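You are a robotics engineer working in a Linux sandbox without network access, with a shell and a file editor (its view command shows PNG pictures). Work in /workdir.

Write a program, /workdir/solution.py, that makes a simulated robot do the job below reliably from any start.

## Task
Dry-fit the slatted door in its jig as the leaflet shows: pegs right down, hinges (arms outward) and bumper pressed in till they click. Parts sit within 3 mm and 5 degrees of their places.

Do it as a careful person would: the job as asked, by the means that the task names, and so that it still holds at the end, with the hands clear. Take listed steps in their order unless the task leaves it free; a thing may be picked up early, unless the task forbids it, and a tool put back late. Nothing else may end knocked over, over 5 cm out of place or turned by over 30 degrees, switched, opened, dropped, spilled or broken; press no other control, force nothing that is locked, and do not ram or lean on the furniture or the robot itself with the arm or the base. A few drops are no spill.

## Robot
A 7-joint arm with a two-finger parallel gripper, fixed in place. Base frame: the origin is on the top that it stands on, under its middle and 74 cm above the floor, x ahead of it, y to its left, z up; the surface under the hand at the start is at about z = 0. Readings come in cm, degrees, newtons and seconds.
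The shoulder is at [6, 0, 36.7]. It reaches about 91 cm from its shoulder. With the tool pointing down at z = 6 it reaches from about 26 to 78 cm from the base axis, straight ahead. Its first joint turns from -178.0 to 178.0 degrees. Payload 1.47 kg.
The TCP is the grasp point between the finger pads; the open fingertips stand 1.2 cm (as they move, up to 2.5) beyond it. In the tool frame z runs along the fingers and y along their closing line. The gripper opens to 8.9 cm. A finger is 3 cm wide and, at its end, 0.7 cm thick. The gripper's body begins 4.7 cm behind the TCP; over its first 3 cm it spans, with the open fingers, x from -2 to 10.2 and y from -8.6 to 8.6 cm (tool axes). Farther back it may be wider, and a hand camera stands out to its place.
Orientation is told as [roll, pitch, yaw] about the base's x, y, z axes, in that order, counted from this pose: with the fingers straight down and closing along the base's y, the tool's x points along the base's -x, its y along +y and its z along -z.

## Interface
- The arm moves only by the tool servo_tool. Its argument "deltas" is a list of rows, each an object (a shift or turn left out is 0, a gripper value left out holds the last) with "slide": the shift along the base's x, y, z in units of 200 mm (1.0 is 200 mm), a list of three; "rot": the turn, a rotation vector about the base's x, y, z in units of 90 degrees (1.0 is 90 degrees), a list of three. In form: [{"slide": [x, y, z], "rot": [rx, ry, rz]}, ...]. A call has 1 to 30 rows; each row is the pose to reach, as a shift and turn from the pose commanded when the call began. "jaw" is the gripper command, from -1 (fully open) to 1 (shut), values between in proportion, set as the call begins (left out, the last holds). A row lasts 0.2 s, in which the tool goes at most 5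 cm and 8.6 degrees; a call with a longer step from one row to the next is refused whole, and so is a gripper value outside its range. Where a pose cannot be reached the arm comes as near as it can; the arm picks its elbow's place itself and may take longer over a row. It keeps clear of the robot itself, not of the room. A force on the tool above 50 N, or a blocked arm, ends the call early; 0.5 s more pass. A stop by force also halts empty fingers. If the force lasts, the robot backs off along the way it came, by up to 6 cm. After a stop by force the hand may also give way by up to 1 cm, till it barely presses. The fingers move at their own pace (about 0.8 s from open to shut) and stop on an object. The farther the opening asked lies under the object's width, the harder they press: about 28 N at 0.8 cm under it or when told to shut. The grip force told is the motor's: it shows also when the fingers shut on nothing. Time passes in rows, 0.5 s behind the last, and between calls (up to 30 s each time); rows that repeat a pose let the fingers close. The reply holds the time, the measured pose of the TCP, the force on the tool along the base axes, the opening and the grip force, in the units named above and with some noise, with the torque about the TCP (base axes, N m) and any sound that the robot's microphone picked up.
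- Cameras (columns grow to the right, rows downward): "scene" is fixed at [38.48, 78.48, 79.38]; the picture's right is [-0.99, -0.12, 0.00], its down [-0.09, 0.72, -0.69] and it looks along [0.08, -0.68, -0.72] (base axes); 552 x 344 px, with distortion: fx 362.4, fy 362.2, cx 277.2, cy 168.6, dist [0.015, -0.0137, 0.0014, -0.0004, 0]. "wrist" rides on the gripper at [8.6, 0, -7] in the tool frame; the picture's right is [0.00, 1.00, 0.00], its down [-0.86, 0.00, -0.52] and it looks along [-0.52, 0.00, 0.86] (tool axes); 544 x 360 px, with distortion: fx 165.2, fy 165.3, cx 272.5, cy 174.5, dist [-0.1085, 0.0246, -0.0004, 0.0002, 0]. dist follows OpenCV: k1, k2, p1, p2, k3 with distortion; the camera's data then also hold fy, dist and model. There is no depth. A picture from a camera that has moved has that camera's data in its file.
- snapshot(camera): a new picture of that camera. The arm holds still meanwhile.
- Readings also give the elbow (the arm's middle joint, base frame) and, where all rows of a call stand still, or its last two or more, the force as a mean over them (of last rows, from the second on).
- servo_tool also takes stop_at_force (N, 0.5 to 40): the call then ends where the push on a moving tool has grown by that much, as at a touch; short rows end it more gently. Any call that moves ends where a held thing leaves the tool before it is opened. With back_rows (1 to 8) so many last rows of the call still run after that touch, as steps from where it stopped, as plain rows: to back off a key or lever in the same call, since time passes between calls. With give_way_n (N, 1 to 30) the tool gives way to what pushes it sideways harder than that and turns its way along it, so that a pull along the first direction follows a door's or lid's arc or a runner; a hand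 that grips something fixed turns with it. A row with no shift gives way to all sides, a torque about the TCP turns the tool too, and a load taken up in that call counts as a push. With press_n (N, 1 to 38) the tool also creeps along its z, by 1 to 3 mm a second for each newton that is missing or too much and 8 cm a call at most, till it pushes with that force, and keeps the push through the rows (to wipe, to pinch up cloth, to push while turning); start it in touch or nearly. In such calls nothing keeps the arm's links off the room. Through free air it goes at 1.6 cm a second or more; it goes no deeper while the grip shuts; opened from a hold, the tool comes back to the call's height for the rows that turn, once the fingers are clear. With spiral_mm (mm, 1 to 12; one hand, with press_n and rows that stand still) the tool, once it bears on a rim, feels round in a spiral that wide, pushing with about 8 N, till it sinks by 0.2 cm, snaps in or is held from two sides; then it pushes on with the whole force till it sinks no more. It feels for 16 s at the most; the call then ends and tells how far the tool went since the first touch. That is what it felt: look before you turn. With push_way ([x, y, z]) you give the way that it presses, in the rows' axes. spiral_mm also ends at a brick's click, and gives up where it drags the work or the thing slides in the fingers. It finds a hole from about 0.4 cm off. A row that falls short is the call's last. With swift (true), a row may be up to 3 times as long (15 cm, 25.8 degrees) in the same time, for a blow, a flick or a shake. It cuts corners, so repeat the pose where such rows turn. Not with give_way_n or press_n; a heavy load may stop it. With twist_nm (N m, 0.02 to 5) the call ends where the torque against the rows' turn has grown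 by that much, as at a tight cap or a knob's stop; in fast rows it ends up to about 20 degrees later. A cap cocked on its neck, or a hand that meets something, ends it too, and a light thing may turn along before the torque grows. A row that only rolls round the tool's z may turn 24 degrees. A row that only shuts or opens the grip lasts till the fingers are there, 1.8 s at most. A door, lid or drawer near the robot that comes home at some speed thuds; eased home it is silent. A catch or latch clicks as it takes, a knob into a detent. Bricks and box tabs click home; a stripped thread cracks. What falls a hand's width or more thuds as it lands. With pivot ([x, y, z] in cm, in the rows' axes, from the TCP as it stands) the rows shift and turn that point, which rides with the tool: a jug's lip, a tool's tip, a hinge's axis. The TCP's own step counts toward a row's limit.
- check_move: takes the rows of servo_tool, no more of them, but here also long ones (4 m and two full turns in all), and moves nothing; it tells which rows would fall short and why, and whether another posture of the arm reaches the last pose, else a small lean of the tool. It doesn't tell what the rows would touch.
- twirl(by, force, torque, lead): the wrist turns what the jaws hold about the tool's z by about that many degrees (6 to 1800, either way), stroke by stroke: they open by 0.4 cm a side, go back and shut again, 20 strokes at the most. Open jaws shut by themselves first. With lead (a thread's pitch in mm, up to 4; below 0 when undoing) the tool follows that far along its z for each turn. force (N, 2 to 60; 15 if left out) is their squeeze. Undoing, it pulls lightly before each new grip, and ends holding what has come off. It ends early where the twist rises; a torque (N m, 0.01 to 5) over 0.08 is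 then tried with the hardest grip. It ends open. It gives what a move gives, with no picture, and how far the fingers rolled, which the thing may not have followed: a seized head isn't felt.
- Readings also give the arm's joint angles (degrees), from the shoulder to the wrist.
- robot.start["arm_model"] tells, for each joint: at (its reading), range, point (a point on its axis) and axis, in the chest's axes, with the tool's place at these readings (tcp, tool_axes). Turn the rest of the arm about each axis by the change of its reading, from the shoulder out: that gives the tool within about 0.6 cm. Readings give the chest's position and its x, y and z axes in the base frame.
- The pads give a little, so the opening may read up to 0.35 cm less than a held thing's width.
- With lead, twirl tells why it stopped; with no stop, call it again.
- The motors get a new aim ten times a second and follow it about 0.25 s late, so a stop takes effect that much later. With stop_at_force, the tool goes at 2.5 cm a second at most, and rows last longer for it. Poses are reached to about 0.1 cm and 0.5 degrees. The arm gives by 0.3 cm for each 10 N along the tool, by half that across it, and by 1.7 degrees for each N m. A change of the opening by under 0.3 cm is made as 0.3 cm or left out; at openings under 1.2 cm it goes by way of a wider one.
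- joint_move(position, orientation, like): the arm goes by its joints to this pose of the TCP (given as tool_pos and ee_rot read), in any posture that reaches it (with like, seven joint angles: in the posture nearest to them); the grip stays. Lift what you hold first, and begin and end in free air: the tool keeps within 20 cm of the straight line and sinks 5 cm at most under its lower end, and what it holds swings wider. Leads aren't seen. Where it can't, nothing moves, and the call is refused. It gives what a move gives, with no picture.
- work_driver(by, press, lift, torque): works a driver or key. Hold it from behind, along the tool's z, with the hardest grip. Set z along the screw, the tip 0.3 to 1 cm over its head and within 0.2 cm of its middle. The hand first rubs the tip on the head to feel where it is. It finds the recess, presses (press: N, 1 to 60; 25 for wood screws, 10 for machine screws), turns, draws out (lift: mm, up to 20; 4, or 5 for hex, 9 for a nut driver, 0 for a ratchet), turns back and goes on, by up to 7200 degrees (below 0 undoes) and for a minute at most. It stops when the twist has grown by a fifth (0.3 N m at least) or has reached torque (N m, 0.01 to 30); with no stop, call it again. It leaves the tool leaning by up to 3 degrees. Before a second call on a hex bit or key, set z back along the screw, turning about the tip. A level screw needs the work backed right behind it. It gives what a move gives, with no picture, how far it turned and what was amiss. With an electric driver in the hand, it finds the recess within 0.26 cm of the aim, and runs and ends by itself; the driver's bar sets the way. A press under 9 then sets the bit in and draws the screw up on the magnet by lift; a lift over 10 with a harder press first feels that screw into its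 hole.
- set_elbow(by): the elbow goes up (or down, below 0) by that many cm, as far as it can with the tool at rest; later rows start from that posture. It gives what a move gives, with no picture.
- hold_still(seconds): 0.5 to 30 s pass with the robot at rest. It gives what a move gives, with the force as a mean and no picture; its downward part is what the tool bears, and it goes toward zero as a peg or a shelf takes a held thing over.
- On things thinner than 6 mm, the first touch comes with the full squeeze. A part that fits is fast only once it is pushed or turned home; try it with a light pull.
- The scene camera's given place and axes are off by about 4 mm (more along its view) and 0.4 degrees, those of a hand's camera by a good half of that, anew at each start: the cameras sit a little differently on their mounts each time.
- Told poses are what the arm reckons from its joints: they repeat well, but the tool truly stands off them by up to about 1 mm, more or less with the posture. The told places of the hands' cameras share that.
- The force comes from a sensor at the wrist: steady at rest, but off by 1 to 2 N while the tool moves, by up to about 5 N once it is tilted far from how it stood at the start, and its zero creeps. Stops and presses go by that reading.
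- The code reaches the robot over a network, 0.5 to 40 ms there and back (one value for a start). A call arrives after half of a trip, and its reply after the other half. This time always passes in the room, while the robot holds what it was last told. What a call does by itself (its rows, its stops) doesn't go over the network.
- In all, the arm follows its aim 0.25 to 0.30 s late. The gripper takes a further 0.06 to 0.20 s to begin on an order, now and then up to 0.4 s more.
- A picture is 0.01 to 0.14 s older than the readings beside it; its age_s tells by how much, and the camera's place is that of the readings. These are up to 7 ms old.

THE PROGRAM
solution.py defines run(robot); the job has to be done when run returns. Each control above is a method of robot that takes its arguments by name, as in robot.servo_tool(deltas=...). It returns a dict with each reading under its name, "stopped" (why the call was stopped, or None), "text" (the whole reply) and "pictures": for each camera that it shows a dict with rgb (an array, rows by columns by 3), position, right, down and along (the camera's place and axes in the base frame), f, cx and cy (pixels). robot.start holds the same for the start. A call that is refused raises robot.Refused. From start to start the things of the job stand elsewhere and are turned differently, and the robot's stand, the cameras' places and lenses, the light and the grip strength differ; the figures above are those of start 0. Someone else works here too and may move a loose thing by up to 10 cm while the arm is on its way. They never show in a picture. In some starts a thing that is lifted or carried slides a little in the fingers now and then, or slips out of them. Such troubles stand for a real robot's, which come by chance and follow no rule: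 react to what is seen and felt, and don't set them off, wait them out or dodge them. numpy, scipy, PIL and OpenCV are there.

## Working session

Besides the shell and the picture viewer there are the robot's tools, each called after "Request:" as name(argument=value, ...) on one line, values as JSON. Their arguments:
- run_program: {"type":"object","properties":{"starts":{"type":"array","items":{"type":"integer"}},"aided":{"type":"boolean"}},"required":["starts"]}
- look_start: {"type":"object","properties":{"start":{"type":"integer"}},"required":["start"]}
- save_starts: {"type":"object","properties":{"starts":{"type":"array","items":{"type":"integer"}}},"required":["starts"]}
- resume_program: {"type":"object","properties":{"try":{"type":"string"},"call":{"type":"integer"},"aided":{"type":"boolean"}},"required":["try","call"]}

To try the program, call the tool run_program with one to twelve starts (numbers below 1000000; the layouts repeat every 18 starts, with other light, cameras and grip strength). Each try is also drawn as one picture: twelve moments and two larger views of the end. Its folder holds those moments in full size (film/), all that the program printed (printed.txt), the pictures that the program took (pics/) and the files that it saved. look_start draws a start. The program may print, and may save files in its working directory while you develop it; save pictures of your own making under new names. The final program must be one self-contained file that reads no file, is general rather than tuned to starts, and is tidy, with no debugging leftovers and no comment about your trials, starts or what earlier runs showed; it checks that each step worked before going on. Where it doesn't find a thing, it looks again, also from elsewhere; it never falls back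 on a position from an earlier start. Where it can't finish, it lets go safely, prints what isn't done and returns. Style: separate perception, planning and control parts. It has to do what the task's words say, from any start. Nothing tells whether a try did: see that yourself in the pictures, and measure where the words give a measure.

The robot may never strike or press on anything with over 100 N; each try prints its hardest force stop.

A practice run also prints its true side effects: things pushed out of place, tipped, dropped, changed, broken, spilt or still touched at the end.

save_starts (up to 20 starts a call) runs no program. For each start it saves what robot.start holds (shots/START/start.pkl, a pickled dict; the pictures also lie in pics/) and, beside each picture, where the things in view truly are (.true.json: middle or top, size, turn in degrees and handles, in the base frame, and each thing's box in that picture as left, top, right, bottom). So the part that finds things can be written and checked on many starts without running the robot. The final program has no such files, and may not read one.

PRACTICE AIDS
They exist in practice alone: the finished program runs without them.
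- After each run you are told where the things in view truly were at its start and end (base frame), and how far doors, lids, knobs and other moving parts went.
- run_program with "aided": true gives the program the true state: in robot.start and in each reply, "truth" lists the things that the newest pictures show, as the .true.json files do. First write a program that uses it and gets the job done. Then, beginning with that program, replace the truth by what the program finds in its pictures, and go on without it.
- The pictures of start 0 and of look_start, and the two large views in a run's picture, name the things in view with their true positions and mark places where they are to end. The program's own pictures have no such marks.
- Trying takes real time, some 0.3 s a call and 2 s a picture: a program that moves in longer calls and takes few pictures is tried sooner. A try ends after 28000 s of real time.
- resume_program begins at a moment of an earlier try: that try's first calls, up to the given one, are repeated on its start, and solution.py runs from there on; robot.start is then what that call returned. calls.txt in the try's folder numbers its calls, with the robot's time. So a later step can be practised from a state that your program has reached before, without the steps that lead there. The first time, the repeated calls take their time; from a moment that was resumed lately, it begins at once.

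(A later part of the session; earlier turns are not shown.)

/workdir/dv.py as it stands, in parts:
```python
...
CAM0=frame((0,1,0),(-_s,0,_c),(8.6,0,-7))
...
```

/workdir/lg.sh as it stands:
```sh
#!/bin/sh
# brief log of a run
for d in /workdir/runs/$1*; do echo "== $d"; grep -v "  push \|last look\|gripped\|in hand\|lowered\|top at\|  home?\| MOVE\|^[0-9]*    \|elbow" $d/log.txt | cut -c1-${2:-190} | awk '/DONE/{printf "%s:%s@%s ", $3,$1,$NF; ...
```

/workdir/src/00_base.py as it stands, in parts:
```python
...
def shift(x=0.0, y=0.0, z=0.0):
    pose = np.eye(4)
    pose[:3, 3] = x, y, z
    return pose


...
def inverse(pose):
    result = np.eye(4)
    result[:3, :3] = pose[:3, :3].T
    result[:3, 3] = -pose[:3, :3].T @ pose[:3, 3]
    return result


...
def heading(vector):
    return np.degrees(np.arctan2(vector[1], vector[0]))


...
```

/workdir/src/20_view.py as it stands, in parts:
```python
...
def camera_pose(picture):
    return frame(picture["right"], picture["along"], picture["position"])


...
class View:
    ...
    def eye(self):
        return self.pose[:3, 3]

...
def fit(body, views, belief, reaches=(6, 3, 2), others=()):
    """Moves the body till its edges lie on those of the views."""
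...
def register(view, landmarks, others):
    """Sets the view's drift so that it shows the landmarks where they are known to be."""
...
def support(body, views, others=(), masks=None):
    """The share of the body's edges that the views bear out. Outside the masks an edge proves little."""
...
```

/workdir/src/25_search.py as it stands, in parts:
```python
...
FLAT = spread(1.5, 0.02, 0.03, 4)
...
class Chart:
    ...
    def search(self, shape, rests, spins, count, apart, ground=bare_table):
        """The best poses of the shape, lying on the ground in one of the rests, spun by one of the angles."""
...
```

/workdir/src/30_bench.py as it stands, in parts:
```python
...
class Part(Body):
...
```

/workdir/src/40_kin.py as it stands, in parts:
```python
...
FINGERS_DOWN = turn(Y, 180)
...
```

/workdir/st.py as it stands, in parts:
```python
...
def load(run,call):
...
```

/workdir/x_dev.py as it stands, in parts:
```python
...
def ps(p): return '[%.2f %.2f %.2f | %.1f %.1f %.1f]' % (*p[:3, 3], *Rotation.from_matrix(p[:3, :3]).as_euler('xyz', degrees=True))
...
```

```bash
cd /workdir && nproc && free -g && ./lg.sh 018 200 | head -120; grep "lowered\|spiral" runs/018_start19/log.txt | cut -c1-150 | head -50
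```

```text
2
               total        used        free      shared  buff/cache   available
Mem:               3           0           3           0           0           3
Swap:              0           0           0
== /workdir/runs/018_start19
34 stock hinge stile 0.76(-28.6,0.2,2.1 T1) 0.00(-20.6,0.2,2.1 T1) 0.00(-28.6,-4.0,2.1 T1) 0.00(-20.6,-4.0,2.1 T1) 0.00(-28.6,4.4,2.1 T1) 0.00(-20.6,4.3,2.1 T2)
34 stock bumper stile 0.61(-20.6,0.2,2.1 T1) 0.30(-20.6,-4.0,2.1 T1) 0.29(-20.6,4.3,2.1 T2) 0.23(-20.6,-8.2,2.1 T1) 0.19(-36.8,-1.0,2.2 T5) 0.00(-36.6,5.7,2.0 T1)
34 stock rail 0.82(-45.9,1.2,2.1 T0) 0.79(-36.4,2.3,2.1 T0) 0.33(-36.4,5.3,2.1 T0) 0.32(-45.6,4.2,2.0 T0) 0.32(-36.4,-0.7,2.1 T0) 0.18(-40.2,1.5,2.1 T0) 0.16(-36.5,-7.0,2.1 T0)
34 stock slat 0.65(39.6,7.0,1.7 T2) 0.61(24.6,6.2,1.7 T3) 0.59(34.5,6.7,1.8 T1) 0.57(29.6,6.4,1.8 T1) 0.54(19.5,5.9,1.6 T3) 0.35(29.9,1.2,1.8 T0) 0.20(24.9,1.2,1.8 T2)
34 jig [52.26 4.32 -0.01 | 0.0 -0.0 135.1] mount [0.09 -0.06 -0.03 | -0.3 0.2 0.1] ['[30.02 -0.70 -0.03 | -0.0 0.2 3.4]', '[-38.09 0.16 0.01 | 0.0 0.0 0.2]']
0:49@112.2 1:64@142.9 
77   spiral -0.30 [ 0.75 -1.21  6.2 ] None
97   spiral 0.50 [-1.64  1.38  4.97] stopped in row 5: it sank and bears again, or is held from two sides; the commanded pose is now the measured one
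103   spiral -0.08 [-1.54 -0.25  5.49] stopped in row 5: it sank and bears again, or is held from two sides; the commanded pose is now the measured one
2:107@245.2 
112 dragged [67.52 -24.72 5.84 | 180.0 -32.8 -22.3] [82.08 -30.59 5.84 | 180.0 -32.0 -22.2] [ 2.4 -1.5  5.3] None
118 inspect rail 0.77(-31.6,7.3,2.1 T0) 0.28(-31.2,10.2,2.1 T0) 0.26(-30.8,7.1,2.0 T7) 0.24(-32.9,7.4,2.0 T5) 0.22(-32.2,3.0,2.1 T0) 0.22(-32.8,7.6,2.0 T5)
129   spiral -0.00 [-2.15 -1.24  5.52] stopped in row 5: it sank and bears again, or is held from two sides; the commanded pose is now the measured one
3:133@301.8 
146   spiral 0.01 [-1.92  0.39  4.95] stopped in row 5: it sank and bears again, or is held from two sides; the commanded pose is now the measured one
4:158@339.9 
170   spiral 0.01 [-1.63  0.63  3.74] stopped in row 5: it sank and bears again, or is held from two sides; the commanded pose is now the measured one
5:180@374.4 
193   spiral 0.06 [-1.9  -0.18  4.75] stopped in row 5: it sank and bears again, or is held from two sides; the commanded pose is now the measured one
6:207@418.1 7:231@456.4 
242   spiral -0.04 [-2.25 -0.45  6.6 ] stopped in row 5: it sank and bears again, or is held from two sides; the commanded pose is now the measured one
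260   spiral 0.46 [-1.24 -0.45  5.49] stopped in row 5: it sank and bears again, or is held from two sides; the commanded pose is now the measured one
266   spiral -0.27 [-1.35 -1.23  6.52] stopped in row 5: it sank and bears again, or is held from two sides; the commanded pose is now the measured one
8:273@533.7 
276 SETBACK the slat is not as it was seen
281 inspect slat 0.63(21.6,6.1,1.7 T5) 0.28(21.7,-1.7,1.8 T2) 0.16(22.7,6.3,1.9 T0) 0.10(21.1,12.5,1.5 T4) 0.09(22.5,4.1,1.8 T2)
292   spiral 0.01 [-1.51 -0.4   5.75] stopped in row 5: it sank and bears again, or is held from two sides; the commanded pose is now the measured one
9:299@582.8 
311   spiral -0.03 [-1.73 -0.66  6.83] stopped in row 5: it sank and bears again, or is held from two sides; the commanded pose is now the measured one
10:319@630.9 
331   spiral -0.04 [-0.67 -0.35  6.58] stopped in row 5: it sank and bears again, or is held from two sides; the commanded pose is now the measured one
11:335@667.9 
347   spiral -0.08 [-1.55 -0.37  6.75] stopped in row 5: it sank and bears again, or is held from two sides; the commanded pose is now the measured one
12:355@718.7 
369   spiral 0.13 [-1.49  0.17  5.94] stopped in row 5: it sank and bears again, or is held from two sides; the commanded pose is now the measured one
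13:383@765.1 
397   spiral 0.15 [-1.86  0.57  6.01] stopped in row 5: it sank and bears again, or is held from two sides; the commanded pose is now the measured one
14:414@813.8 15:438@851.0 
== /workdir/runs/018_start20
34 stock hinge stile 0.79(-27.9,-0.5,2.1 T0) 0.00(-19.9,-0.5,2.1 T0) 0.00(-27.9,3.6,2.1 T1) 0.00(-27.9,-4.8,2.1 T1) 0.00(-19.9,-4.8,2.2 T1) 0.00(-19.9,3.6,2.1 T1)
34 stock bumper stile 0.67(-19.9,-0.5,2.1 T0) 0.32(-19.9,3.6,2.1 T1) 0.29(-19.9,-4.8,2.2 T1) 0.23(-19.9,-8.9,2.2 T1) 0.17(-35.4,5.5,2.2 T4) 0.00(-35.5,-1.8,2.0 T2)
34 stock rail 0.80(-35.7,1.4,2.1 T0) 0.67(-46.5,-0.5,1.9 T14) 0.33(-35.7,-1.6,2.1 T0) 0.24(-35.7,7.8,2.1 T0) 0.19(-35.7,-8.7,2.1 T0) 0.18(-44.8,-5.2,2.1 T13) 0.15(-35.7,-5.4,2.1 T0)
34 stock slat 0.66(35.0,7.2,1.7 T1) 0.64(25.0,7.3,1.7 T1) 0.64(39.9,7.2,1.9 T1) 0.62(30.0,7.3,1.7 T0) 0.61(20.1,7.2,1.8 T1) 0.30(20.0,1.4,1.8 T2) 0.21(25.0,1.6,1.7 T1) 0.20(40.0,9.0,1.7 T2) 0.09(32.8,
34 stock hinge 0.49(18.0,-18.9,1.9 T79) 0.25(20.0,-23.2,1.9 T103) 0.20(16.4,-23.2,2.0 T101) 0.18(16.0,-15.6,2.1 T109) 0.16(24.2,-23.2,2.0 T101) 0.15(31.2,-21.9,1.8 T102)
34 stock bumper 0.56(39.5,-20.8,0.7 T91) 0.11(15.3,11.1,1.0 T1) 0.10(29.5,-2.0,2.1 T89) 0.09(27.4,11.1,2.4 T6) 0.07(15.4,-15.7,0.7 T88) 0.06(31.5,-8.3,3.2 T91)
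34 jig [52.36 11.31 -0.08 | -0.1 -0.1 134.9] mount [-0.05 0.10 -0.17 | -0.3 0.2 -0.3] ['[30.03 0.05 -0.07 | 0.0 0.1 0.1]', '[-37.40 -0.47 0.04 | -0.0 0.0 -0.2]']
0:49@108.6 1:64@137.9 2:78@163.8 
83 dragged [70.38 -17.28 5.89 | 180.0 -32.5 -14.9] [85.73 -21.44 5.79 | 179.9 -32.4 -15.0] [ 2.3 -1.1  4.8] None
89 inspect rail 0.83(-33.5,7.4,2.0 T0) 0.38(-33.4,10.3,2.0 T0) 0.32(-33.5,4.4,2.0 T0) 0.28(-34.6,7.3,2.0 T10) 0.24(-32.2,7.4,2.0 T6) 0.24(-32.5,7.3,2.1 T7)
3:104@223.0 
112 SETBACK the peg slipped out
123 inspect peg 0.55(1.9,5.0,3.0 T90) 0.21(2.0,4.6,3.0 T91) 0.20(2.0,4.6,3.1 T94) 0.17(2.4,5.2,4.4 T8) 0.11(9.6,13.7,3.8 T0) 0.11(1.0,4.0,4.0 T6)
4:147@308.0 5:168@343.1 6:195@387.2 
203 inspect peg 0.51(1.9,5.0,3.0 T89) 0.20(1.9,4.6,3.0 T91) 0.18(2.1,5.0,4.3 T4) 0.14(1.9,4.7,3.1 T86) 0.10(3.3,3.9,3.0 T89) 0.10(0.5,4.8,4.5 T4)
203 TURN peg 4.43 [3.35 5.34 5.67 | -179.9 29.2 13.3] [-27.78 7.82 4.58 | 179.8 -60.1 165.2]
221 travel trouble False None [ -21.   87.   71.   28.  107.  -83. -129.] [-11.  41.   0. 100.   0.  39.  34.]
229 inspect peg 0.63(-30.2,8.5,2.9 T0) 0.15(-30.4,8.5,1.5 T94) 0.13(-30.5,7.3,1.5 T93) 0.12(-30.7,7.6,1.7 T89) 0.12(-31.1,8.4,1.7 T93) 0.11(-29.2,8.3,1.7 T93)
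7:255@513.9 8:270@538.3 9:284@565.3 10:298@590.3 11:312@616.7 
324   spiral -0.04 [-0.93 -0.11  6.67] stopped in row 5: it sank and bears again, or is held from two sides; the commanded pose is now the measured one
12:328@647.7 13:357@692.6 
364 inspect hinge 0.52(17.9,-18.9,1.7 T81) 0.40(17.9,-19.0,1.7 T83) 0.30(17.7,-19.1,1.9 T80) 0.28(17.7,-19.7,1.9 T103) 0.27(17.4,-19.5,2.0 T85) 0.26(18.4,-19.0,1.9 T98)
364 TURN hinge 1.49 [16.67 -18.28 3.58 | -159.2 8.9 -52.9] [36.50 10.42 4.53 | 180.0 3.1 -68.8]
383 travel trouble False None [ 52.  -5.  28. 168.   8.  16.  88.] [ 78.   3.   0. 167.   0.  10.  93.]
386 travel trouble False None [ 39.  -4.  42. 168.  11.  16.  85.] [ 78.   3.   0. 167.   0.  10.  93.]
389 travel trouble False None [ 41.  -4.  39. 168.   9.  16.  87.] [ 78.   3.   0. 167.   0.  10.  93.]
391 SETBACK the arm did not get there
403 stock hinge 0.53(36.9,9.1,2.7 T86) 0.31(20.1,-23.3,1.9 T98) 0.29(24.6,-23.2,1.6 T96) 0.24(27.7,-23.9,2.0 T84) 0.19(31.0,-22.6,1.9 T108) 0.09(16.3,-12.6,3.2 T107)
410 inspect hinge 0.52(37.0,9.0,2.7 T88) 0.34(37.0,8.9,2.9 T85) 0.32(37.1,8.7,2.3 T105) 0.31(37.5,9.0,2.8 T100) 0.30(36.9,8.8,3.2 T82) 0.27(37.2,9.0,3.3 T86)
410 TURN hinge 1.39 [36.47 10.45 4.07 | 179.3 2.4 -69.0] [36.49 10.44 4.13 | 180.0 3.1 -68.8]
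429 travel trouble False None [ 38.  -8.  39. 168.  16.  19.  48.] [ 78.   3.   0. 167.   0.  10.  93.]
432 travel trouble False None [ 39.  -5.  42. 168.  12.  16.  85.] [ 78.   3.   0. 167.   0.  10.  93.]
435 travel trouble False None [ 40.  -5.  41. 168.  11.  16.  86.] [ 78.   3.   0. 167.   0.  10.  93.]
437 SETBACK the arm did not get there
449 stock hinge 0.53(37.0,8.9,2.7 T86) 0.32(20.1,-23.3,1.9 T100) 0.30(24.5,-23.2,1.7 T96) 0.23(27.6,-23.9,2.0 T86) 0.19(47.6,-23.6,2.3 T82) 0.19(30.9,-22.4,2.0 T109)
456 inspect hinge 0.53(37.0,8.9,2.7 T88) 0.33(37.1,8.6,2.2 T105) 0.31(37.5,8.9,2.8 T101) 0.30(37.0,8.8,3.1 T83) 0.29(37.2,9.0,3.0 T78) 0.26(37.0,8.9,2.9 T108)
456 TURN hinge 1.39 [36.48 10.33 4.05 | -179.4 1.9 -68.8] [36.49 10.44 4.13 | 180.0 3.1 -68.8]
478 inspect hinge 0.58(37.0,8.9,2.6 T88) 0.33(37.5,9.1,3.1 T96) 0.31(37.2,8.9,3.2 T89) 0.30(36.6,8.6,2.8 T101) 0.30(36.8,8.7,3.2 T88) 0.27(36.8,8.7,3.1 T78)
484 inspect hinge 0.51(37.0,8.9,2.7 T87) 0.38(37.0,8.9,2.7 T85) 0.30(36.5,8.5,2.9 T101) 0.29(37.1,8.8,2.9 T81) 0.28(37.6,9.0,2.9 T100) 0.28(37.0,8.6,2.0 T107)
484 TURN hinge 1.38 [36.27 10.89 4.46 | 179.7 -11.9 -69.6] [36.27 11.00 4.48 | 180.0 -11.9 -68.8]
502 travel trouble False None [ 73.  -4.   0. 168.  -1.  16.  58.] [ 78.   3.   0. 167.   0.  10.  93.]
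505 travel trouble False None [ 19.  -7.  65. 167.  21.  17.  78.] [ 78.   3.   0. 167.   0.  10.  93.]
508 travel trouble False None [ 39.  -5.  42. 168.  11.  16.  85.] [ 78.   3.   0. 167.   0.  10.  93.]
510 SETBACK the arm did not get there
522 stock hinge 0.50(37.0,9.1,2.7 T86) 0.32(20.1,-23.3,1.9 T99) 0.31(24.5,-23.2,1.7 T95) 0.24(28.4,-23.6,2.2 T85) 0.17(48.1,-24.1,2.0 T82) 0.16(31.5,-22.1,2.1 T111)
529 inspect hinge 0.51(37.0,9.1,2.6 T87) 0.32(37.1,8.7,2.3 T105) 0.28(37.2,9.0,3.1 T80) 0.25(36.8,8.8,3.2 T107) 0.25(37.0,9.0,3.3 T84) 0.25(37.5,9.1,2.8 T102)
529 TURN hinge 1.38 [36.24 11.02 4.42 | -179.4 -11.8 -68.8] [36.27 11.00 4.48 | 180.0 -11.9 -68.8]
550 inspect hinge 0.59(37.0,9.0,2.7 T88) 0.35(37.0,8.9,2.8 T82) 0.31(37.0,9.0,3.2 T81) 0.30(36.8,8.8,3.1 T88) 0.29(36.6,8.6,2.8 T101) 0.28(37.4,8.9,3.0 T101)
556 inspect hinge 0.56(36.9,9.0,2.7 T88) 0.34(36.9,9.0,2.8 T82) 0.32(37.0,8.9,3.0 T84) 0.29(37.0,8.6,2.1 T107) 0.28(37.2,9.0,3.1 T99) 0.27(36.7,8.8,3.0 T108)
556 TURN hinge 1.39 [36.43 10.40 4.08 | 179.5 1.9 -69.7] [36.49 10.44 4.13 | 180.0 3.1 -68.8]
562 SETBACK the hinge is not as it was seen
562 Traceback (most recent call last):
  File "solution.py", line 1888, in fill
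  File "solution.py", line 1875, in advance
  File "solution.py", line 1858, in make_handy
  File "solution.py", line 1671, in pick
<run_path>.Astray: the hinge is not as it was seen

During handling of the above exception, another exception occurred:

Traceback (most recent call last):
  File "solution.py", line 1971, in run
  File "solution.py", line 1907, in run
  File "solution.py", line 1900, in run
  File "solution.py", line 1890, in fill
  File "solution.py", line 1917, in log
RuntimeError: too many setbacks


45   lowered True [0.05 0.03 0.08 | 0.0 0.0 -0.1] [-0.5  0.3  0.7] [-0.19, 0.18, -0.1]
60   lowered True [-0.01 -0.07 0.09 | 0.0 -0.0 -0.1] [ 1.  -0.3 -0.5] [0.01, -0.02, -0.08]
76   lowered True [0.11 0.03 0.37 | -0.2 0.2 -0.1] [ 0.  -0.7 -1.9] [-0.06, -0.04, -0.11]
77   spiral -0.30 [ 0.75 -1.21  6.2 ] None
96   lowered True [0.09 -0.02 1.03 | -0.0 -0.1 0.2] [-2.5  1.4  1.5] [-0.11, -0.07, -0.02]
97   spiral 0.50 [-1.64  1.38  4.97] stopped in row 5: it sank and bears again, or is held from two sides; the commanded pose is now the measured one
102   lowered True [0.07 0.02 0.48 | 0.3 0.2 -0.3] [-1.2  0.4 -0.2] [0.08, 0.16, -0.08]
103   spiral -0.08 [-1.54 -0.25  5.49] stopped in row 5: it sank and bears again, or is held from two sides; the commanded pose is now the measured on
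128   lowered True [0.03 -0.06 0.75 | 0.1 0.3 0.4] [-0.2  0.8  0.8] [0.05, 0.1, -0.03]
129   spiral -0.00 [-2.15 -1.24  5.52] stopped in row 5: it sank and bears again, or is held from two sides; the commanded pose is now the measured on
145   lowered True [0.05 0.02 1.72 | -0.0 0.2 0.0] [-0.4  0.7  0.2] [-0.04, 0.0, 0.0]
146   spiral 0.01 [-1.92  0.39  4.95] stopped in row 5: it sank and bears again, or is held from two sides; the commanded pose is now the measured one
169   lowered True [0.02 0.03 1.78 | -0.2 -0.1 0.1] [-0.2  0.  -0.3] [0.01, -0.02, 0.01]
170   spiral 0.01 [-1.63  0.63  3.74] stopped in row 5: it sank and bears again, or is held from two sides; the commanded pose is now the measured one
192   lowered True [-0.01 -0.01 1.72 | 0.0 0.0 -0.1] [-0.7  0.4  0. ] [-0.05, 0.02, 0.01]
193   spiral 0.06 [-1.9  -0.18  4.75] stopped in row 5: it sank and bears again, or is held from two sides; the commanded pose is now the measured one
218   lowered True [-0.07 0.04 0.05 | 0.2 -0.1 -0.1] [ 0.3 -0.7  0. ] [-0.06, -0.07, 0.01]
241   lowered True [0.01 -0.09 0.66 | -0.2 0.3 0.0] [-0.5  0.4  0.4] [-0.07, -0.1, 0.01]
242   spiral -0.04 [-2.25 -0.45  6.6 ] stopped in row 5: it sank and bears again, or is held from two sides; the commanded pose is now the measured on
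259   lowered True [0.10 -0.06 1.05 | 0.1 0.5 -0.2] [-0.4  0.9  0.2] [-0.1, -0.01, 0.0]
260   spiral 0.46 [-1.24 -0.45  5.49] stopped in row 5: it sank and bears again, or is held from two sides; the commanded pose is now the measured one
265   lowered True [0.09 0.05 0.48 | 0.2 0.4 -0.1] [ 1.6  0.1 -1.6] [-0.12, -0.13, -0.09]
266   spiral -0.27 [-1.35 -1.23  6.52] stopped in row 5: it sank and bears again, or is held from two sides; the commanded pose is now the measured on
291   lowered True [0.03 0.04 0.64 | 0.3 0.5 -0.3] [-0.6 -0.1  0.1] [-0.06, -0.02, -0.03]
292   spiral 0.01 [-1.51 -0.4   5.75] stopped in row 5: it sank and bears again, or is held from two sides; the commanded pose is now the measured one
310   lowered True [0.08 -0.04 0.68 | 0.0 0.6 -0.0] [-0.3  0.3 -0.4] [-0.04, -0.04, 0.01]
311   spiral -0.03 [-1.73 -0.66  6.83] stopped in row 5: it sank and bears again, or is held from two sides; the commanded pose is now the measured on
330   lowered True [0.06 0.02 0.64 | 0.2 0.4 -0.2] [-0.2  0.6 -1. ] [-0.09, -0.03, 0.02]
331   spiral -0.04 [-0.67 -0.35  6.58] stopped in row 5: it sank and bears again, or is held from two sides; the commanded pose is now the measured on
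346   lowered True [0.10 -0.03 0.63 | 0.2 0.4 0.1] [-0.7  0.2  0.4] [-0.01, 0.03, 0.04]
347   spiral -0.08 [-1.55 -0.37  6.75] stopped in row 5: it sank and bears again, or is held from two sides; the commanded pose is now the measured on
368   lowered True [-0.03 -0.04 1.06 | -0.0 0.2 -0.1] [-0.5  0.4  0. ] [-0.04, -0.04, 0.01]
369   spiral 0.13 [-1.49  0.17  5.94] stopped in row 5: it sank and bears again, or is held from two sides; the commanded pose is now the measured one
396   lowered True [-0.01 0.00 1.11 | 0.1 -0.3 0.1] [-0.9  0.2  0. ] [-0.04, -0.01, 0.02]
397   spiral 0.15 [-1.86  0.57  6.01] stopped in row 5: it sank and bears again, or is held from two sides; the commanded pose is now the measured one
425   lowered True [-0.05 0.04 0.17 | 0.1 -0.2 -0.1] [-0.4  0.2 -0.1] [-0.01, -0.06, 0.02]
```

```bash
cd /workdir && ls runs/018_start20 | tr '\n' ' ' | cut -c1-3000; grep "lowered\|spiral" runs/018_start20/log.txt | cut -c1-150 | head -50
```

```text
calls.txt film film.png log.txt pics printed.txt s0038.pkl s0038_last.jpg s0043.pkl s0043_held.jpg s0049.pkl s0049_check.jpg s0053.pkl s0053_last.jpg s0058.pkl s0058_held.jpg s0064.pkl s0064_check.jpg s0067.pkl s0067_last.jpg s0072.pkl s0072_held.jpg s0078.pkl s0078_check.jpg s0089.pkl s0089_rail.jpg s0092.pkl s0092_last.jpg s0098.pkl s0098_held.jpg s0104.pkl s0104_check.jpg s0107.pkl s0107_last.jpg s0123.pkl s0123_peg.jpg s0127.pkl s0127_last.jpg s0134.pkl s0134_held.jpg s0147.pkl s0150.pkl s0150_last.jpg s0156.pkl s0156_held.jpg s0168.pkl s0171.pkl s0171_last.jpg s0178.pkl s0178_held.jpg s0195.pkl s0203.pkl s0203_peg.jpg s0206.pkl s0206_last.jpg s0214.pkl s0214_held.jpg s0229.pkl s0229_peg.jpg s0233.pkl s0233_last.jpg s0240.pkl s0240_held.jpg s0255.pkl s0258.pkl s0258_last.jpg s0264.pkl s0264_held.jpg s0270.pkl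 s0270_check.jpg s0273.pkl s0273_last.jpg s0278.pkl s0278_held.jpg s0284.pkl s0284_check.jpg s0287.pkl s0287_last.jpg s0292.pkl s0292_held.jpg s0298.pkl s0298_check.jpg s0301.pkl s0301_last.jpg s0306.pkl s0306_held.jpg s0312.pkl s0312_check.jpg s0315.pkl s0315_last.jpg s0321.pkl s0321_held.jpg s0328.pkl s0328_check.jpg s0331.pkl s0331_last.jpg s0338.pkl s0338_held.jpg s0344.pkl s0344_check.jpg s0357.pkl s0364.pkl s0364_hinge.jpg s0368.pkl s0368_last.jpg s0374.pkl s0374_held.jpg s0410.pkl s0410_hinge.jpg s0413.pkl s0413_last.jpg s0420.pkl s0420_held.jpg s0456.pkl s0456_hinge.jpg s0459.pkl s0459_last.jpg s0465.pkl s0465_held.jpg s0478.pkl s0478_hinge.jpg s0484.pkl s0484_hinge.jpg s0487.pkl s0487_last.jpg s0493.pkl s0493_held.jpg s0529.pkl s0529_hinge.jpg s0532.pkl s0532_last.jpg s0538.pkl s0538_held.jpg s0550.pkl s0550_hinge.jpg s0556.pkl s0556_hinge.jpg s0559.pkl s0559_last.jpg solution.py trace.txt 
45   lowered True [0.05 -0.00 0.03 | -0.0 0.1 0.0] [ 0.1 -0.2 -0.9] [0.05, 0.0, 0.0]
60   lowered True [-0.06 0.04 0.02 | 0.1 0.1 0.1] [ 0.2 -0.1  0.7] [-0.09, 0.25, -0.05]
74   lowered True [-0.04 0.01 0.05 | -0.2 0.1 -0.1] [0.  0.1 0.5] [-0.03, -0.02, 0.02]
100   lowered True [0.02 0.05 -0.03 | -0.0 0.1 0.0] [-0.9 -0.2  0. ] [0.06, 0.07, 0.02]
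136   lowered True [-0.09 0.06 0.08 | 0.2 0.1 0.2] [ 1.1 -0.7  0.6] [-0.06, -0.01, 0.01]
158   lowered True [-0.08 0.01 0.06 | 0.1 -0.0 0.2] [ 0.9 -0.4  0.5] [-0.07, -0.03, 0.0]
180   lowered True [-0.06 0.08 -0.01 | 0.1 -0.0 0.2] [-0.1  0.2  0.4] [-0.03, 0.0, 0.0]
216   lowered True [-0.12 0.01 0.06 | -0.0 0.2 -0.1] [0.  0.1 0.4] [-0.01, 0.0, 0.02]
242   lowered True [-0.00 0.05 0.00 | 0.1 0.1 -0.1] [ 0.   0.3 -0.3] [-0.04, -0.02, 0.0]
266   lowered True [0.02 0.04 0.06 | 0.1 -0.4 -0.2] [ 0.1  0.2 -0.2] [-0.04, -0.01, 0.01]
280   lowered True [-0.00 0.02 0.08 | 0.0 0.5 0.1] [-0.2  0.1  0.3] [-0.03, 0.02, -0.01]
294   lowered True [0.03 0.03 0.07 | -0.2 -0.3 -0.1] [ 0.   0.1 -0.2] [-0.07, -0.06, 0.02]
308   lowered True [0.03 0.01 0.05 | -0.1 -0.4 -0.1] [-0.2 -0.2  1. ] [-0.02, -0.06, -0.01]
323   lowered True [-0.06 -0.05 0.54 | 0.1 0.1 -0.1] [-0.4  0.   1.2] [0.05, 0.25, 0.06]
324   spiral -0.04 [-0.93 -0.11  6.67] stopped in row 5: it sank and bears again, or is held from two sides; the commanded pose is now the measured on
340   lowered True [-0.01 -0.02 0.17 | -0.0 0.1 -0.2] [-0.4  0.4  0.1] [-0.08, 0.03, 0.01]
376   lowered True [0.02 -0.04 -0.01 | -0.1 -0.2 0.2] [ 0.   0.1 -1.2] [-0.03, 0.03, 0.01]
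422   lowered True [-0.01 -0.04 -0.07 | 0.0 0.0 -0.1] [ 0.4  0.4 -0.9] [-0.07, 0.07, 0.0]
468   lowered True [-0.07 -0.04 -0.04 | 0.1 0.0 0.0] [0.2 0.2 0.1] [-0.09, 0.06, 0.0]
495   lowered True [-0.07 -0.00 0.08 | -0.0 0.1 0.1] [0.1 0.1 0. ] [0.01, 0.02, 0.01]
540   lowered True [-0.07 -0.04 -0.01 | 0.1 -0.1 0.0] [-0.2  0.1  0.6] [-0.01, -0.03, 0.0]
```

```bash
cd /workdir && grep "in hand\|home?" runs/018_start19/log.txt | cut -c1-150 | head -50; grep -B1 "spiral_mm" runs/018_start19/trace.txt | cut -c1-170 | head -60
```

```text
43 in hand 0.78 [-0.02 0.03 0.02 | 0.0 0.1 0.0] drift 0.03 0.02
49   home? hinge stile 0.78 True [-0.09 -0.10 0.01 | -0.0 -0.0 -0.0] 0.15
58 in hand 0.79 [-0.01 0.04 0.02 | 0.1 0.1 -0.1] drift 0.08 0.04
64   home? bumper stile 0.75 True [0.03 0.01 0.01 | -0.0 0.0 -0.1] 0.07
74 in hand 0.74 [0.03 0.03 0.02 | 0.0 -0.0 0.0] drift 0.02 0.01
81   home? rail 0.75 True [0.08 0.06 0.00 | -0.0 0.0 -1.0] 0.29
85   home? rail 0.74 True [0.13 0.06 0.01 | 0.0 0.0 -0.8] 0.29
93 in hand 0.80 [0.02 0.02 0.00 | -0.0 -0.2 -0.1] drift 0.02 0.01
99 in hand 0.36 [-0.08 -0.03 -0.00 | 0.0 1.3 -0.1] drift 0.04 0.02
107   home? rail 0.65 True [0.17 0.04 0.00 | -0.0 -0.0 -0.7] 0.27
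126 in hand 0.86 [-0.02 0.03 0.05 | 0.0 -0.1 0.2] drift 0.04 0.03
133   home? rail 0.82 True [0.10 0.04 -0.00 | 0.0 -0.0 -0.6] 0.20
142 in hand 0.34 [-0.03 0.00 -0.01 | -0.0 0.0 0.0] drift 0.09 0.05
167 in hand 0.36 [-0.03 0.00 -0.01 | -0.0 0.1 0.0] drift 0.02 0.02
190 in hand 0.24 [-0.02 0.00 -0.01 | -0.0 -0.1 -0.0] drift 0.06 0.06
216 in hand 0.00 [0.01 -0.00 0.01 | -0.0 -0.0 0.0] drift 0.07 0.03
239 in hand 0.53 [-0.00 0.02 0.02 | 0.0 0.5 0.0] drift 0.05 0.04
246   home? slat 0.61 False [-0.17 0.04 0.01 | 0.0 -0.4 179.0] 0.27
249   home? slat 0.58 False [-0.17 0.15 0.06 | -0.5 0.0 179.3] 0.32
257 in hand 0.61 [-0.01 0.03 0.02 | 0.0 0.8 0.1] drift 0.04 0.04
262 in hand 0.44 [0.02 0.01 0.01 | 0.0 -0.2 0.1] drift 0.04 0.04
270   home? slat 0.58 False [-0.13 0.03 -0.02 | 0.1 -0.2 179.8] 0.15
273   home? slat 0.63 False [0.01 0.08 0.08 | -0.5 -0.3 180.0] 0.17
289 in hand 0.58 [-0.00 0.03 0.02 | 0.0 0.7 0.0] drift 0.08 0.03
296   home? slat 0.52 False [-0.10 0.01 -0.01 | 0.0 -0.6 179.0] 0.21
299   home? slat 0.58 False [-0.02 0.05 0.03 | 0.1 -0.8 179.2] 0.22
308 in hand 0.56 [-0.02 0.02 0.02 | 0.0 0.6 0.1] drift 0.04 0.04
315   home? slat 0.56 False [-0.14 0.08 0.00 | 0.1 -0.3 179.7] 0.19
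319   home? slat 0.58 True [-0.03 0.12 0.00 | 0.0 -0.0 179.5] 0.18
328 in hand 0.43 [-0.00 0.02 0.01 | 0.0 0.2 -0.0] drift 0.07 0.01
335   home? slat 0.48 True [-0.09 0.04 -0.00 | 0.0 0.0 178.6] 0.25
344 in hand 0.44 [0.00 0.03 0.02 | 0.0 0.0 0.1] drift 0.07 0.02
351   home? slat 0.58 False [-0.05 0.08 -0.02 | -0.0 -0.3 179.3] 0.19
355   home? slat 0.63 False [0.03 0.04 -0.02 | -0.3 -0.8 179.1] 0.20
366 in hand 0.52 [-0.01 0.01 -0.00 | 0.0 -0.2 0.1] drift 0.09 0.05
373   home? hinge 0.46 True [0.09 0.21 0.00 | 0.0 0.0 1.1] 0.29
393 in hand 0.55 [-0.06 -0.02 -0.01 | -0.0 0.2 0.0] drift 0.05 0.03
401   home? hinge 0.52 True [-0.01 0.27 -0.00 | -0.0 0.0 -0.3] 0.28
423 in hand 0.47 [-0.04 0.01 -0.01 | 0.0 0.1 -0.0] drift 0.04 0.04
76 17 {'stop_at_force': 8} [40.88 -3.69 5.02 | -180.0 14.9 135.4] [40.87, -3.72, 5.91] [ 0.  -0.7 -1.9] 4.46 [ 27.8  24.8 -40.  149.1 -83.3  -6.6 -59.2] ["stopped in row 
77 5 {'press_n': 10, 'push_way': [0, 0, -1], 'spiral_mm': 2.5} [40.88 -3.69 5.91 | -180.0 14.9 135.4] [40.76, -3.69, 5.22] [ 0.75 -1.21  6.2 ] 4.54 [ 43.9  35.5 -55.2 150
--
96 17 {'stop_at_force': 8} [42.62 -5.41 4.94 | 180.0 -0.2 -44.8] [42.54, -5.34, 6.55] [-2.5  1.4  1.5] 4.46 [ 15.9  19.8 -19.1 148.1  25.8  14.3  17.4] ["stopped in row 8
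97 5 {'press_n': 10, 'push_way': [0, 0, -1], 'spiral_mm': 2.5} [42.62 -5.41 6.55 | 180.0 -0.2 -44.8] [42.48, -5.35, 6.02] [-1.64  1.38  4.97] 4.46 [ 12.8  20.9 -16.9 146.
--
102 17 {'stop_at_force': 8} [42.66 -5.40 5.04 | 180.0 1.1 -44.9] [42.61, -5.4, 6.0] [-1.2  0.4 -0.2] 4.46 [ 14.1  21.2 -18.  146.4  26.4  16.1  16.9] ["stopped in row 12:
103 5 {'press_n': 10, 'push_way': [0, 0, -1], 'spiral_mm': 4} [42.66 -5.40 6.00 | 180.0 1.1 -44.9] [42.48, -5.35, 5.44] [-1.54 -0.25  5.49] 4.46 [ 12.4  22.3 -16.6 145.5 
--
128 17 {'stop_at_force': 8} [62.02 14.12 4.77 | 179.9 -0.0 -44.5] [61.96, 14.1, 6.02] [-0.2  0.8  0.8] 4.46 [ 26.3  45.  -13.4 100.3  16.1  36.9  47.8] ["stopped in row 1
129 5 {'press_n': 10, 'push_way': [0, 0, -1], 'spiral_mm': 2.5} [62.02 14.12 6.02 | 179.9 -0.0 -44.5] [61.87, 14.15, 5.27] [-2.15 -1.24  5.52] 4.46 [ 27.8  45.5 -14.3 101
--
145 24 {'stop_at_force': 8} [49.20 -12.03 6.26 | 180.0 0.1 -44.9] [49.22, -12.02, 8.44] [-0.4  0.7  0.2] 0.97 [  7.1  25.5 -20.8 132.   21.   25.7  14.1] ["stopped in row
146 5 {'press_n': 10, 'push_way': [0, 0, -1], 'spiral_mm': 2.5} [49.20 -12.03 8.44 | 180.0 0.1 -44.9] [49.27, -12.11, 6.73] [-1.92  0.39  4.95] 0.94 [  6.1  28.5 -19.3 13
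--
169 25 {'stop_at_force': 8} [35.79 1.37 6.11 | 180.0 0.1 -44.9] [35.8, 1.4, 8.39] [-0.2  0.  -0.3] 0.97 [ 23.7   6.4 -18.  163.3  11.5  10.6  39.3] ["stopped in row 8: th
170 5 {'press_n': 10, 'push_way': [0, 0, -1], 'spiral_mm': 2.5} [35.79 1.37 8.39 | 180.0 0.1 -44.9] [35.83, 1.34, 6.62] [-1.63  0.63  3.74] 0.94 [ 19.5  11.5 -11.9 162.  
--
192 24 {'stop_at_force': 8} [68.72 7.35 6.21 | 179.9 -0.0 -44.9] [68.72, 7.33, 8.43] [-0.7  0.4  0. ] 0.97 [13.2 50.1 -8.3 84.8  8.9 45.9 46.6] ["stopped in row 10: the f
193 5 {'press_n': 10, 'push_way': [0, 0, -1], 'spiral_mm': 2.5} [68.72 7.35 8.43 | 179.9 -0.0 -44.9] [68.63, 7.3, 6.77] [-1.9  -0.18  4.75] 0.94 [13.1 51.7 -8.1 85.   9.1
--
241 19 {'stop_at_force': 8} [58.19 10.22 4.96 | -180.0 0.5 135.5] [58.25, 10.29, 6.12] [-0.5  0.4  0.4] 2.02 [  -8.2   39.7   19.5  112.2  -25.3   31.8 -106.6] ["stopped 
242 5 {'press_n': 10, 'push_way': [0, 0, -1], 'spiral_mm': 2.5} [58.19 10.22 6.12 | -180.0 0.5 135.5] [58.19, 10.08, 5.42] [-2.25 -0.45  6.6 ] 2.02 [ -10.4   41.6   21.2 
--
259 19 {'stop_at_force': 8} [58.21 10.21 4.94 | -180.0 0.7 135.5] [58.31, 10.2, 6.5] [-0.4  0.9  0.2] 2.02 [  -9.2   39.3   20.4  112.6  -26.5   31.9 -105.7] ["stopped in
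260 5 {'press_n': 10, 'push_way': [0, 0, -1], 'spiral_mm': 2.5} [58.21 10.21 6.50 | -180.0 0.7 135.5] [58.26, 10.18, 5.9] [-1.24 -0.45  5.49] 2.02 [  -7.5   39.4   18.7  
--
265 20 {'stop_at_force': 8} [58.16 10.16 4.95 | -180.0 0.5 135.6] [58.24, 10.1, 5.94] [ 1.6  0.1 -1.6] 2.02 [  -9.4   40.    20.3  112.5  -26.7   31.4 -105.9] ["stopped i
266 5 {'press_n': 10, 'push_way': [0, 0, -1], 'spiral_mm': 4} [58.16 10.16 5.94 | -180.0 0.5 135.6] [58.29, 10.03, 5.19] [-1.35 -1.23  6.52] 2.02 [ -11.3   42.1   22.   1
--
291 19 {'stop_at_force': 8} [55.29 7.21 4.98 | -180.0 0.6 135.5] [55.27, 7.17, 6.12] [-0.6 -0.1  0.1] 2.02 [ -12.6   35.2   19.7  121.   -26.9   27.  -107.4] ["stopped in
292 5 {'press_n': 10, 'push_way': [0, 0, -1], 'spiral_mm': 2.5} [55.29 7.21 6.12 | -180.0 0.6 135.5] [55.27, 7.19, 5.49] [-1.51 -0.4   5.75] 2.02 [ -14.7   37.3   21.6  1
--
310 19 {'stop_at_force': 8} [52.27 4.39 4.92 | -180.0 0.6 135.5] [52.35, 4.37, 6.1] [-0.3  0.3 -0.4] 2.02 [ -23.9   33.3   26.6  127.4  -36.5   25.8 -103.3] ["stopped in 
311 5 {'press_n': 10, 'push_way': [0, 0, -1], 'spiral_mm': 2.5} [52.27 4.39 6.10 | -180.0 0.6 135.5] [52.29, 4.34, 5.39] [-1.73 -0.66  6.83] 2.02 [ -25.8   35.4   27.9  1
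--
330 19 {'stop_at_force': 8} [49.39 1.39 4.99 | -180.0 0.1 135.4] [49.41, 1.33, 6.13] [-0.2  0.6 -1. ] 2.02 [ -18.7   27.4   17.4  134.9  -24.5   20.  -115.3] ["stopped in
331 5 {'press_n': 10, 'push_way': [0, 0, -1], 'spiral_mm': 2.5} [49.39 1.39 6.13 | -180.0 0.1 135.4] [49.18, 1.5, 5.45] [-0.67 -0.35  6.58] 2.02 [ -21.3   29.    19.3  13
--
346 18 {'stop_at_force': 8} [46.44 -1.61 4.92 | -180.0 -0.0 135.5] [46.53, -1.65, 6.05] [-0.7  0.2  0.4] 2.02 [ -39.    27.9   30.7  139.1  -42.    21.  -106.9] ["stopped
347 5 {'press_n': 10, 'push_way': [0, 0, -1], 'spiral_mm': 2.5} [46.44 -1.61 6.05 | -180.0 -0.0 135.5] [46.23, -1.55, 5.34] [-1.55 -0.37  6.75] 2.02 [ -41.4   30.4   32.6
--
368 17 {'stop_at_force': 8} [54.54 -8.74 8.75 | -179.9 -0.1 45.1] [54.59, -8.75, 10.31] [-0.5  0.4  0. ] 1.66 [-30.4  28.2  19.7 122.6 -17.6  32.  -42.7] ["stopped in row
369 5 {'press_n': 10, 'push_way': [0, 0, -1], 'spiral_mm': 2.5} [54.54 -8.74 10.31 | -179.9 -0.1 45.1] [54.33, -8.78, 9.38] [-1.49  0.17  5.94] 1.66 [-29.4  29.   18.6 12
--
396 18 {'stop_at_force': 8} [65.53 2.26 8.73 | -179.9 0.2 45.0] [65.61, 2.26, 10.35] [-0.9  0.2  0. ] 1.66 [-16.6  44.1  22.2  95.8 -21.9  44.5 -29.4] ["stopped in row 10
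397 5 {'press_n': 10, 'push_way': [0, 0, -1], 'spiral_mm': 2.5} [65.53 2.26 10.35 | -179.9 0.2 45.0] [65.41, 1.93, 9.39] [-1.86  0.57  6.01] 1.66 [-17.   44.9  21.9  96.1
```

```bash
cd /workdir && grep "in hand\|home?" runs/018_start20/log.txt | cut -c1-150 | head -40; cat > t30.py <<'E'
from st import *
for S in (0,1,2,5,13,15,16,20,27,33):
    s=pickle.load(open('shots/%d/start.pkl'%S,'rb'))
    p=shift(*s['tool_pos']); p[:3,:3]=Rotation.from_euler('xyz',s['ee_rot'],degrees=True).as_matrix(); p=p@FINGERS_DOWN
    print(S,ps(inverse(CAM0)@inverse(p)@camera_pose(s['pictures']['wrist'])), s['pictures']['wrist']['f'])
E
python3 t30.py; head -c 1500 runs/018_start19/printed.txt
```

```text
43 in hand 0.76 [-0.00 0.02 0.03 | 0.1 0.2 0.1] drift 0.02 0.01
49   home? hinge stile 0.80 True [-0.04 -0.04 0.01 | 0.0 -0.0 0.0] 0.06
58 in hand 0.66 [-0.01 0.02 0.03 | 0.0 -0.2 -0.2] drift 0.05 0.05
64   home? bumper stile 0.82 True [-0.05 0.01 -0.00 | -0.0 0.0 -0.0] 0.06
72 in hand 0.87 [-0.02 0.02 0.06 | 0.0 -0.2 0.1] drift 0.04 0.02
78   home? rail 0.86 True [0.03 0.02 0.00 | 0.0 -0.0 179.7] 0.09
98 in hand 0.87 [0.03 0.02 0.06 | 0.0 -0.1 0.1] drift 0.05 0.03
104   home? rail 0.88 True [0.01 -0.02 -0.00 | -0.0 -0.0 -0.0] 0.03
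134 in hand 0.10 [0.02 0.00 0.01 | -0.0 -0.1 0.0] drift 0.06 0.04
156 in hand 0.33 [0.01 0.00 0.00 | 0.0 0.0 -0.0] drift 0.03 0.01
178 in hand 0.15 [0.02 -0.00 0.01 | -0.0 -0.1 -0.0] drift 0.07 0.06
214 in hand 0.49 [-0.00 0.01 0.00 | 0.0 0.1 0.0] drift 0.00 0.00
240 in hand 0.13 [0.01 0.00 0.00 | 0.0 -0.0 0.0] drift 0.04 0.01
264 in hand 0.65 [-0.00 0.01 0.02 | 0.0 0.6 -0.0] drift 0.09 0.06
270   home? slat 0.68 True [0.12 0.04 0.00 | -0.0 -0.0 -0.5] 0.16
278 in hand 0.66 [0.00 0.02 -0.01 | 0.0 -0.8 0.0] drift 0.07 0.06
284   home? slat 0.62 True [0.11 0.03 0.00 | -0.0 -0.0 -0.2] 0.13
292 in hand 0.58 [-0.00 0.02 0.01 | 0.0 0.3 0.1] drift 0.07 0.05
298   home? slat 0.72 True [0.16 0.03 0.00 | -0.0 -0.0 -0.3] 0.18
306 in hand 0.60 [-0.01 0.02 0.01 | 0.0 0.4 0.0] drift 0.06 0.03
312   home? slat 0.69 True [0.16 0.01 0.00 | -0.0 -0.0 -0.4] 0.18
321 in hand 0.51 [0.00 0.02 0.02 | 0.0 0.3 -0.0] drift 0.06 0.02
328   home? slat 0.67 True [-0.13 0.02 -0.00 | -0.0 0.0 179.7] 0.14
338 in hand 0.63 [-0.02 0.00 -0.00 | 0.0 -0.1 0.0] drift 0.04 0.03
344   home? hinge 0.56 True [-0.03 0.04 -0.00 | 0.0 0.0 -0.2] 0.06
374 in hand 0.50 [-0.02 0.01 -0.02 | -0.0 -0.3 0.0] drift 0.02 0.02
420 in hand 0.56 [0.03 0.03 0.05 | 0.0 0.6 -0.0] drift 0.04 0.02
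465 in hand 0.51 [0.04 0.01 -0.00 | 0.0 -0.2 -0.1] drift 0.03 0.02
493 in hand 0.63 [0.01 0.01 0.06 | 0.0 0.6 -0.0] drift 0.02 0.01
538 in hand 0.62 [-0.05 -0.00 0.01 | 0.0 0.1 0.0] drift 0.02 0.01
0 [0.01 0.03 0.01 | -0.13 -0.00 0.07] 165.2
1 [-0.00 0.03 -0.01 | 0.03 0.03 0.05] 165.2
2 [-0.03 0.05 0.04 | -0.09 0.09 -0.01] 165.2
5 [-0.01 0.02 0.03 | -0.13 -0.04 -0.09] 165.2
13 [0.02 0.02 0.00 | 0.04 0.02 0.03] 165.2
15 [-0.03 0.07 0.01 | -0.08 -0.07 0.03] 165.2
16 [-0.03 0.03 0.04 | -0.09 -0.04 -0.01] 165.2
20 [-0.02 0.02 0.06 | -0.04 0.05 -0.05] 165.2
27 [-0.02 0.06 0.02 | -0.01 -0.05 -0.06] 165.2
33 [0.02 0.03 0.03 | 0.02 -0.02 0.03] 165.2
calls 439 real 1409 cpu 19 setbacks 1
```

```bash
cd /workdir && cat > t30.py <<'E'
from st import *
import re as _re
run='018_start19'
calls=sorted(int(_re.search(r's(\d+)\.pkl',f).group(1)) for f in glob.glob('runs/%s/s0*.pkl'%run))
for c in calls:
    b,V,F=load(run,c)
    if not V or c<49 or c>330: continue
    out=[]
    for s in b.seats[:4]:
        if s.part:
            p=Part(s.kind,s.part.pose); others=[x for x in b.bodies if x is not s.part]
            # register on jig only
            for v in V: v.drift=np.eye(4); register(v,[b.jig],b.bodies)
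            fit(p,V,FLAT,(4,3,2),others)
            d=inverse(b.jig.pose)@p.pose; e=d[:3,3]-s.drawn[:3,3]
            out.append('(%.2f %.2f %.2f s%.2f)'%(e[0],e[1],(heading(d[:3,0])+90)%180-90,support(p,V,others)))
    print(c,len(V),'%.2f'%support(b.jig,V,b.bodies),' '.join(out))
E
python3 t30.py
```

```text
53 1 0.53 (0.03 -0.01 -0.02 s0.84)
58 1 0.45 (-0.19 0.08 0.40 s0.72)
67 1 0.53 (0.18 -0.25 -0.11 s0.62) (0.47 -0.15 -1.35 s0.48)
74 1 0.55 (0.01 0.00 0.58 s0.48) (-0.03 -0.10 -0.22 s0.72)
81 1 0.49 (-0.34 -0.11 -0.10 s0.62) (-0.10 -0.21 -0.64 s0.67)
85 2 0.52 (-0.06 0.03 -0.64 s0.61) (0.01 -0.01 0.13 s0.45)
88 1 0.50 (0.06 0.02 -0.27 s0.80) (0.10 -0.13 -0.59 s0.73)
93 1 0.52 (0.07 0.02 -0.11 s0.84) (0.30 -0.32 -0.95 s0.66)
99 1 0.53 (0.03 -0.00 -0.22 s0.81) (0.34 -0.36 -1.07 s0.68)
118 2 0.62 (0.04 -0.06 0.02 s0.73) (0.32 -0.19 -0.90 s0.71) (0.21 -0.03 -0.64 s0.78)
121 1 0.71 (0.11 0.13 0.06 s0.71) (-0.03 -0.01 -0.11 s0.00) (0.27 0.08 -0.33 s0.79)
126 1 0.57 (0.03 0.14 -0.36 s0.82) (-0.25 0.05 -2.73 s0.49) (0.44 0.25 -0.13 s0.78)
136 1 0.51 (-0.09 -0.10 -0.03 s0.00) (0.07 -0.01 -0.33 s0.84) (0.19 0.09 -0.84 s0.57) (0.04 -0.08 -0.16 s0.85)
142 1 0.55 (0.00 -0.00 -0.31 s0.77) (-0.03 -0.01 -0.11 s0.00) (0.22 0.02 -0.73 s0.74) (0.12 -0.22 -0.29 s0.78)
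161 1 0.46 (-0.09 -0.10 -0.03 s0.00) (0.05 0.02 -0.33 s0.71) (0.14 0.11 -0.37 s0.56) (0.02 -0.01 -0.62 s0.71)
167 1 0.54 (-0.09 -0.10 -0.03 s0.00) (0.12 -0.12 -0.33 s0.68) (0.16 0.00 -0.31 s0.87) (0.12 -0.27 -0.34 s0.53)
183 1 0.00 (-0.09 -0.10 -0.03 s0.00) (-0.03 -0.01 -0.11 s0.00) (0.13 -0.01 -0.41 s0.00) (0.02 -0.02 -0.29 s0.00)
190 1 0.52 (0.00 0.14 -0.38 s0.78) (-0.03 -0.01 -0.11 s0.00) (0.14 0.16 -1.03 s0.73) (0.06 0.01 -0.27 s0.77)
210 1 0.00 (-0.09 -0.10 -0.03 s0.00) (-0.03 -0.01 -0.11 s0.00) (0.13 -0.01 -0.41 s0.00) (0.02 -0.02 -0.29 s0.00)
216 1 0.51 (-0.09 -0.10 -0.03 s0.00) (0.13 0.06 -0.18 s0.66) (0.18 0.15 -0.72 s0.56) (0.11 0.06 -0.31 s0.85)
234 1 0.80 (-0.20 0.10 0.24 s0.74) (-0.06 0.04 -0.47 s0.82) (-0.27 0.09 -0.62 s0.72) (0.02 -0.02 -0.29 s0.00)
239 1 0.57 (-0.16 0.08 -0.15 s0.63) (-0.03 0.04 -0.27 s0.79) (0.40 0.21 -0.60 s0.16) (-0.04 -0.00 -0.48 s0.79)
246 1 0.57 (-0.23 0.16 -0.53 s0.75) (-0.04 0.00 -0.30 s0.83) (-0.24 0.20 -0.43 s0.69) (-0.09 -0.05 -0.56 s0.83)
249 2 0.57 (-0.08 0.18 -0.15 s0.66) (-0.04 0.01 -0.31 s0.54) (0.15 0.20 -0.33 s0.60) (-0.08 -0.02 -0.65 s0.74)
252 1 0.56 (-0.14 0.18 -0.46 s0.74) (0.03 0.02 -0.34 s0.83) (-0.12 0.19 -0.27 s0.77) (-0.01 -0.02 -0.56 s0.79)
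257 1 0.56 (-0.21 0.13 -0.45 s0.63) (-0.02 0.00 -0.30 s0.80) (0.20 0.23 -0.84 s0.18) (-0.00 -0.02 -0.57 s0.68)
262 1 0.57 (-0.24 0.15 -0.53 s0.71) (-0.01 -0.00 -0.30 s0.77) (-0.37 0.23 -0.81 s0.00) (0.00 -0.03 -0.59 s0.74)
270 1 0.58 (-0.12 0.10 -0.44 s0.77) (0.04 0.07 -0.30 s0.84) (-0.15 0.23 -0.43 s0.76) (-0.01 0.00 -0.60 s0.87)
276 1 0.80 (-0.28 0.07 -0.51 s0.52) (-0.07 0.05 -0.51 s0.81) (0.04 0.10 -0.67 s0.62) (0.02 -0.02 -0.29 s0.00)
281 2 0.67 (0.11 -0.05 1.00 s0.65) (0.02 -0.00 -0.43 s0.75) (-0.01 0.04 -0.48 s0.75) (-0.01 0.01 -0.86 s0.59)
284 1 0.80 (-0.22 0.08 -0.19 s0.59) (-0.05 0.05 -0.54 s0.80) (-0.02 0.12 -0.59 s0.64) (0.02 -0.02 -0.29 s0.00)
289 1 0.50 (-0.34 0.08 -1.21 s0.68) (-0.02 0.03 -0.29 s0.79) (-0.25 0.20 -0.42 s0.25) (-0.07 -0.07 -0.71 s0.81)
296 1 0.55 (-0.26 0.13 -0.66 s0.70) (-0.03 -0.05 -0.33 s0.81) (-0.05 0.17 -0.52 s0.71) (-0.08 -0.10 -0.66 s0.79)
302 1 0.78 (-0.09 -0.10 -0.03 s0.00) (-0.10 -0.05 -0.54 s0.81) (0.09 0.08 -0.71 s0.78) (0.02 -0.02 -0.29 s0.00)
308 1 0.55 (-0.36 0.03 -1.22 s0.62) (0.02 -0.11 -0.28 s0.79) (0.06 0.09 -0.45 s0.57) (0.01 -0.12 -0.83 s0.72)
315 1 0.51 (-0.14 -0.02 -0.38 s0.69) (0.04 -0.08 -0.34 s0.83) (0.01 0.11 -0.25 s0.77) (-0.01 -0.12 -0.51 s0.77)
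322 1 0.72 (-0.09 -0.10 -0.03 s0.00) (-0.12 -0.06 -0.47 s0.64) (0.03 0.09 -0.76 s0.68) (0.02 -0.02 -0.29 s0.00)
328 1 0.49 (-0.41 -0.10 -0.17 s0.00) (0.04 -0.08 -0.28 s0.80) (0.05 0.11 -0.87 s0.71) (0.39 -0.16 -0.58 s0.62)
```

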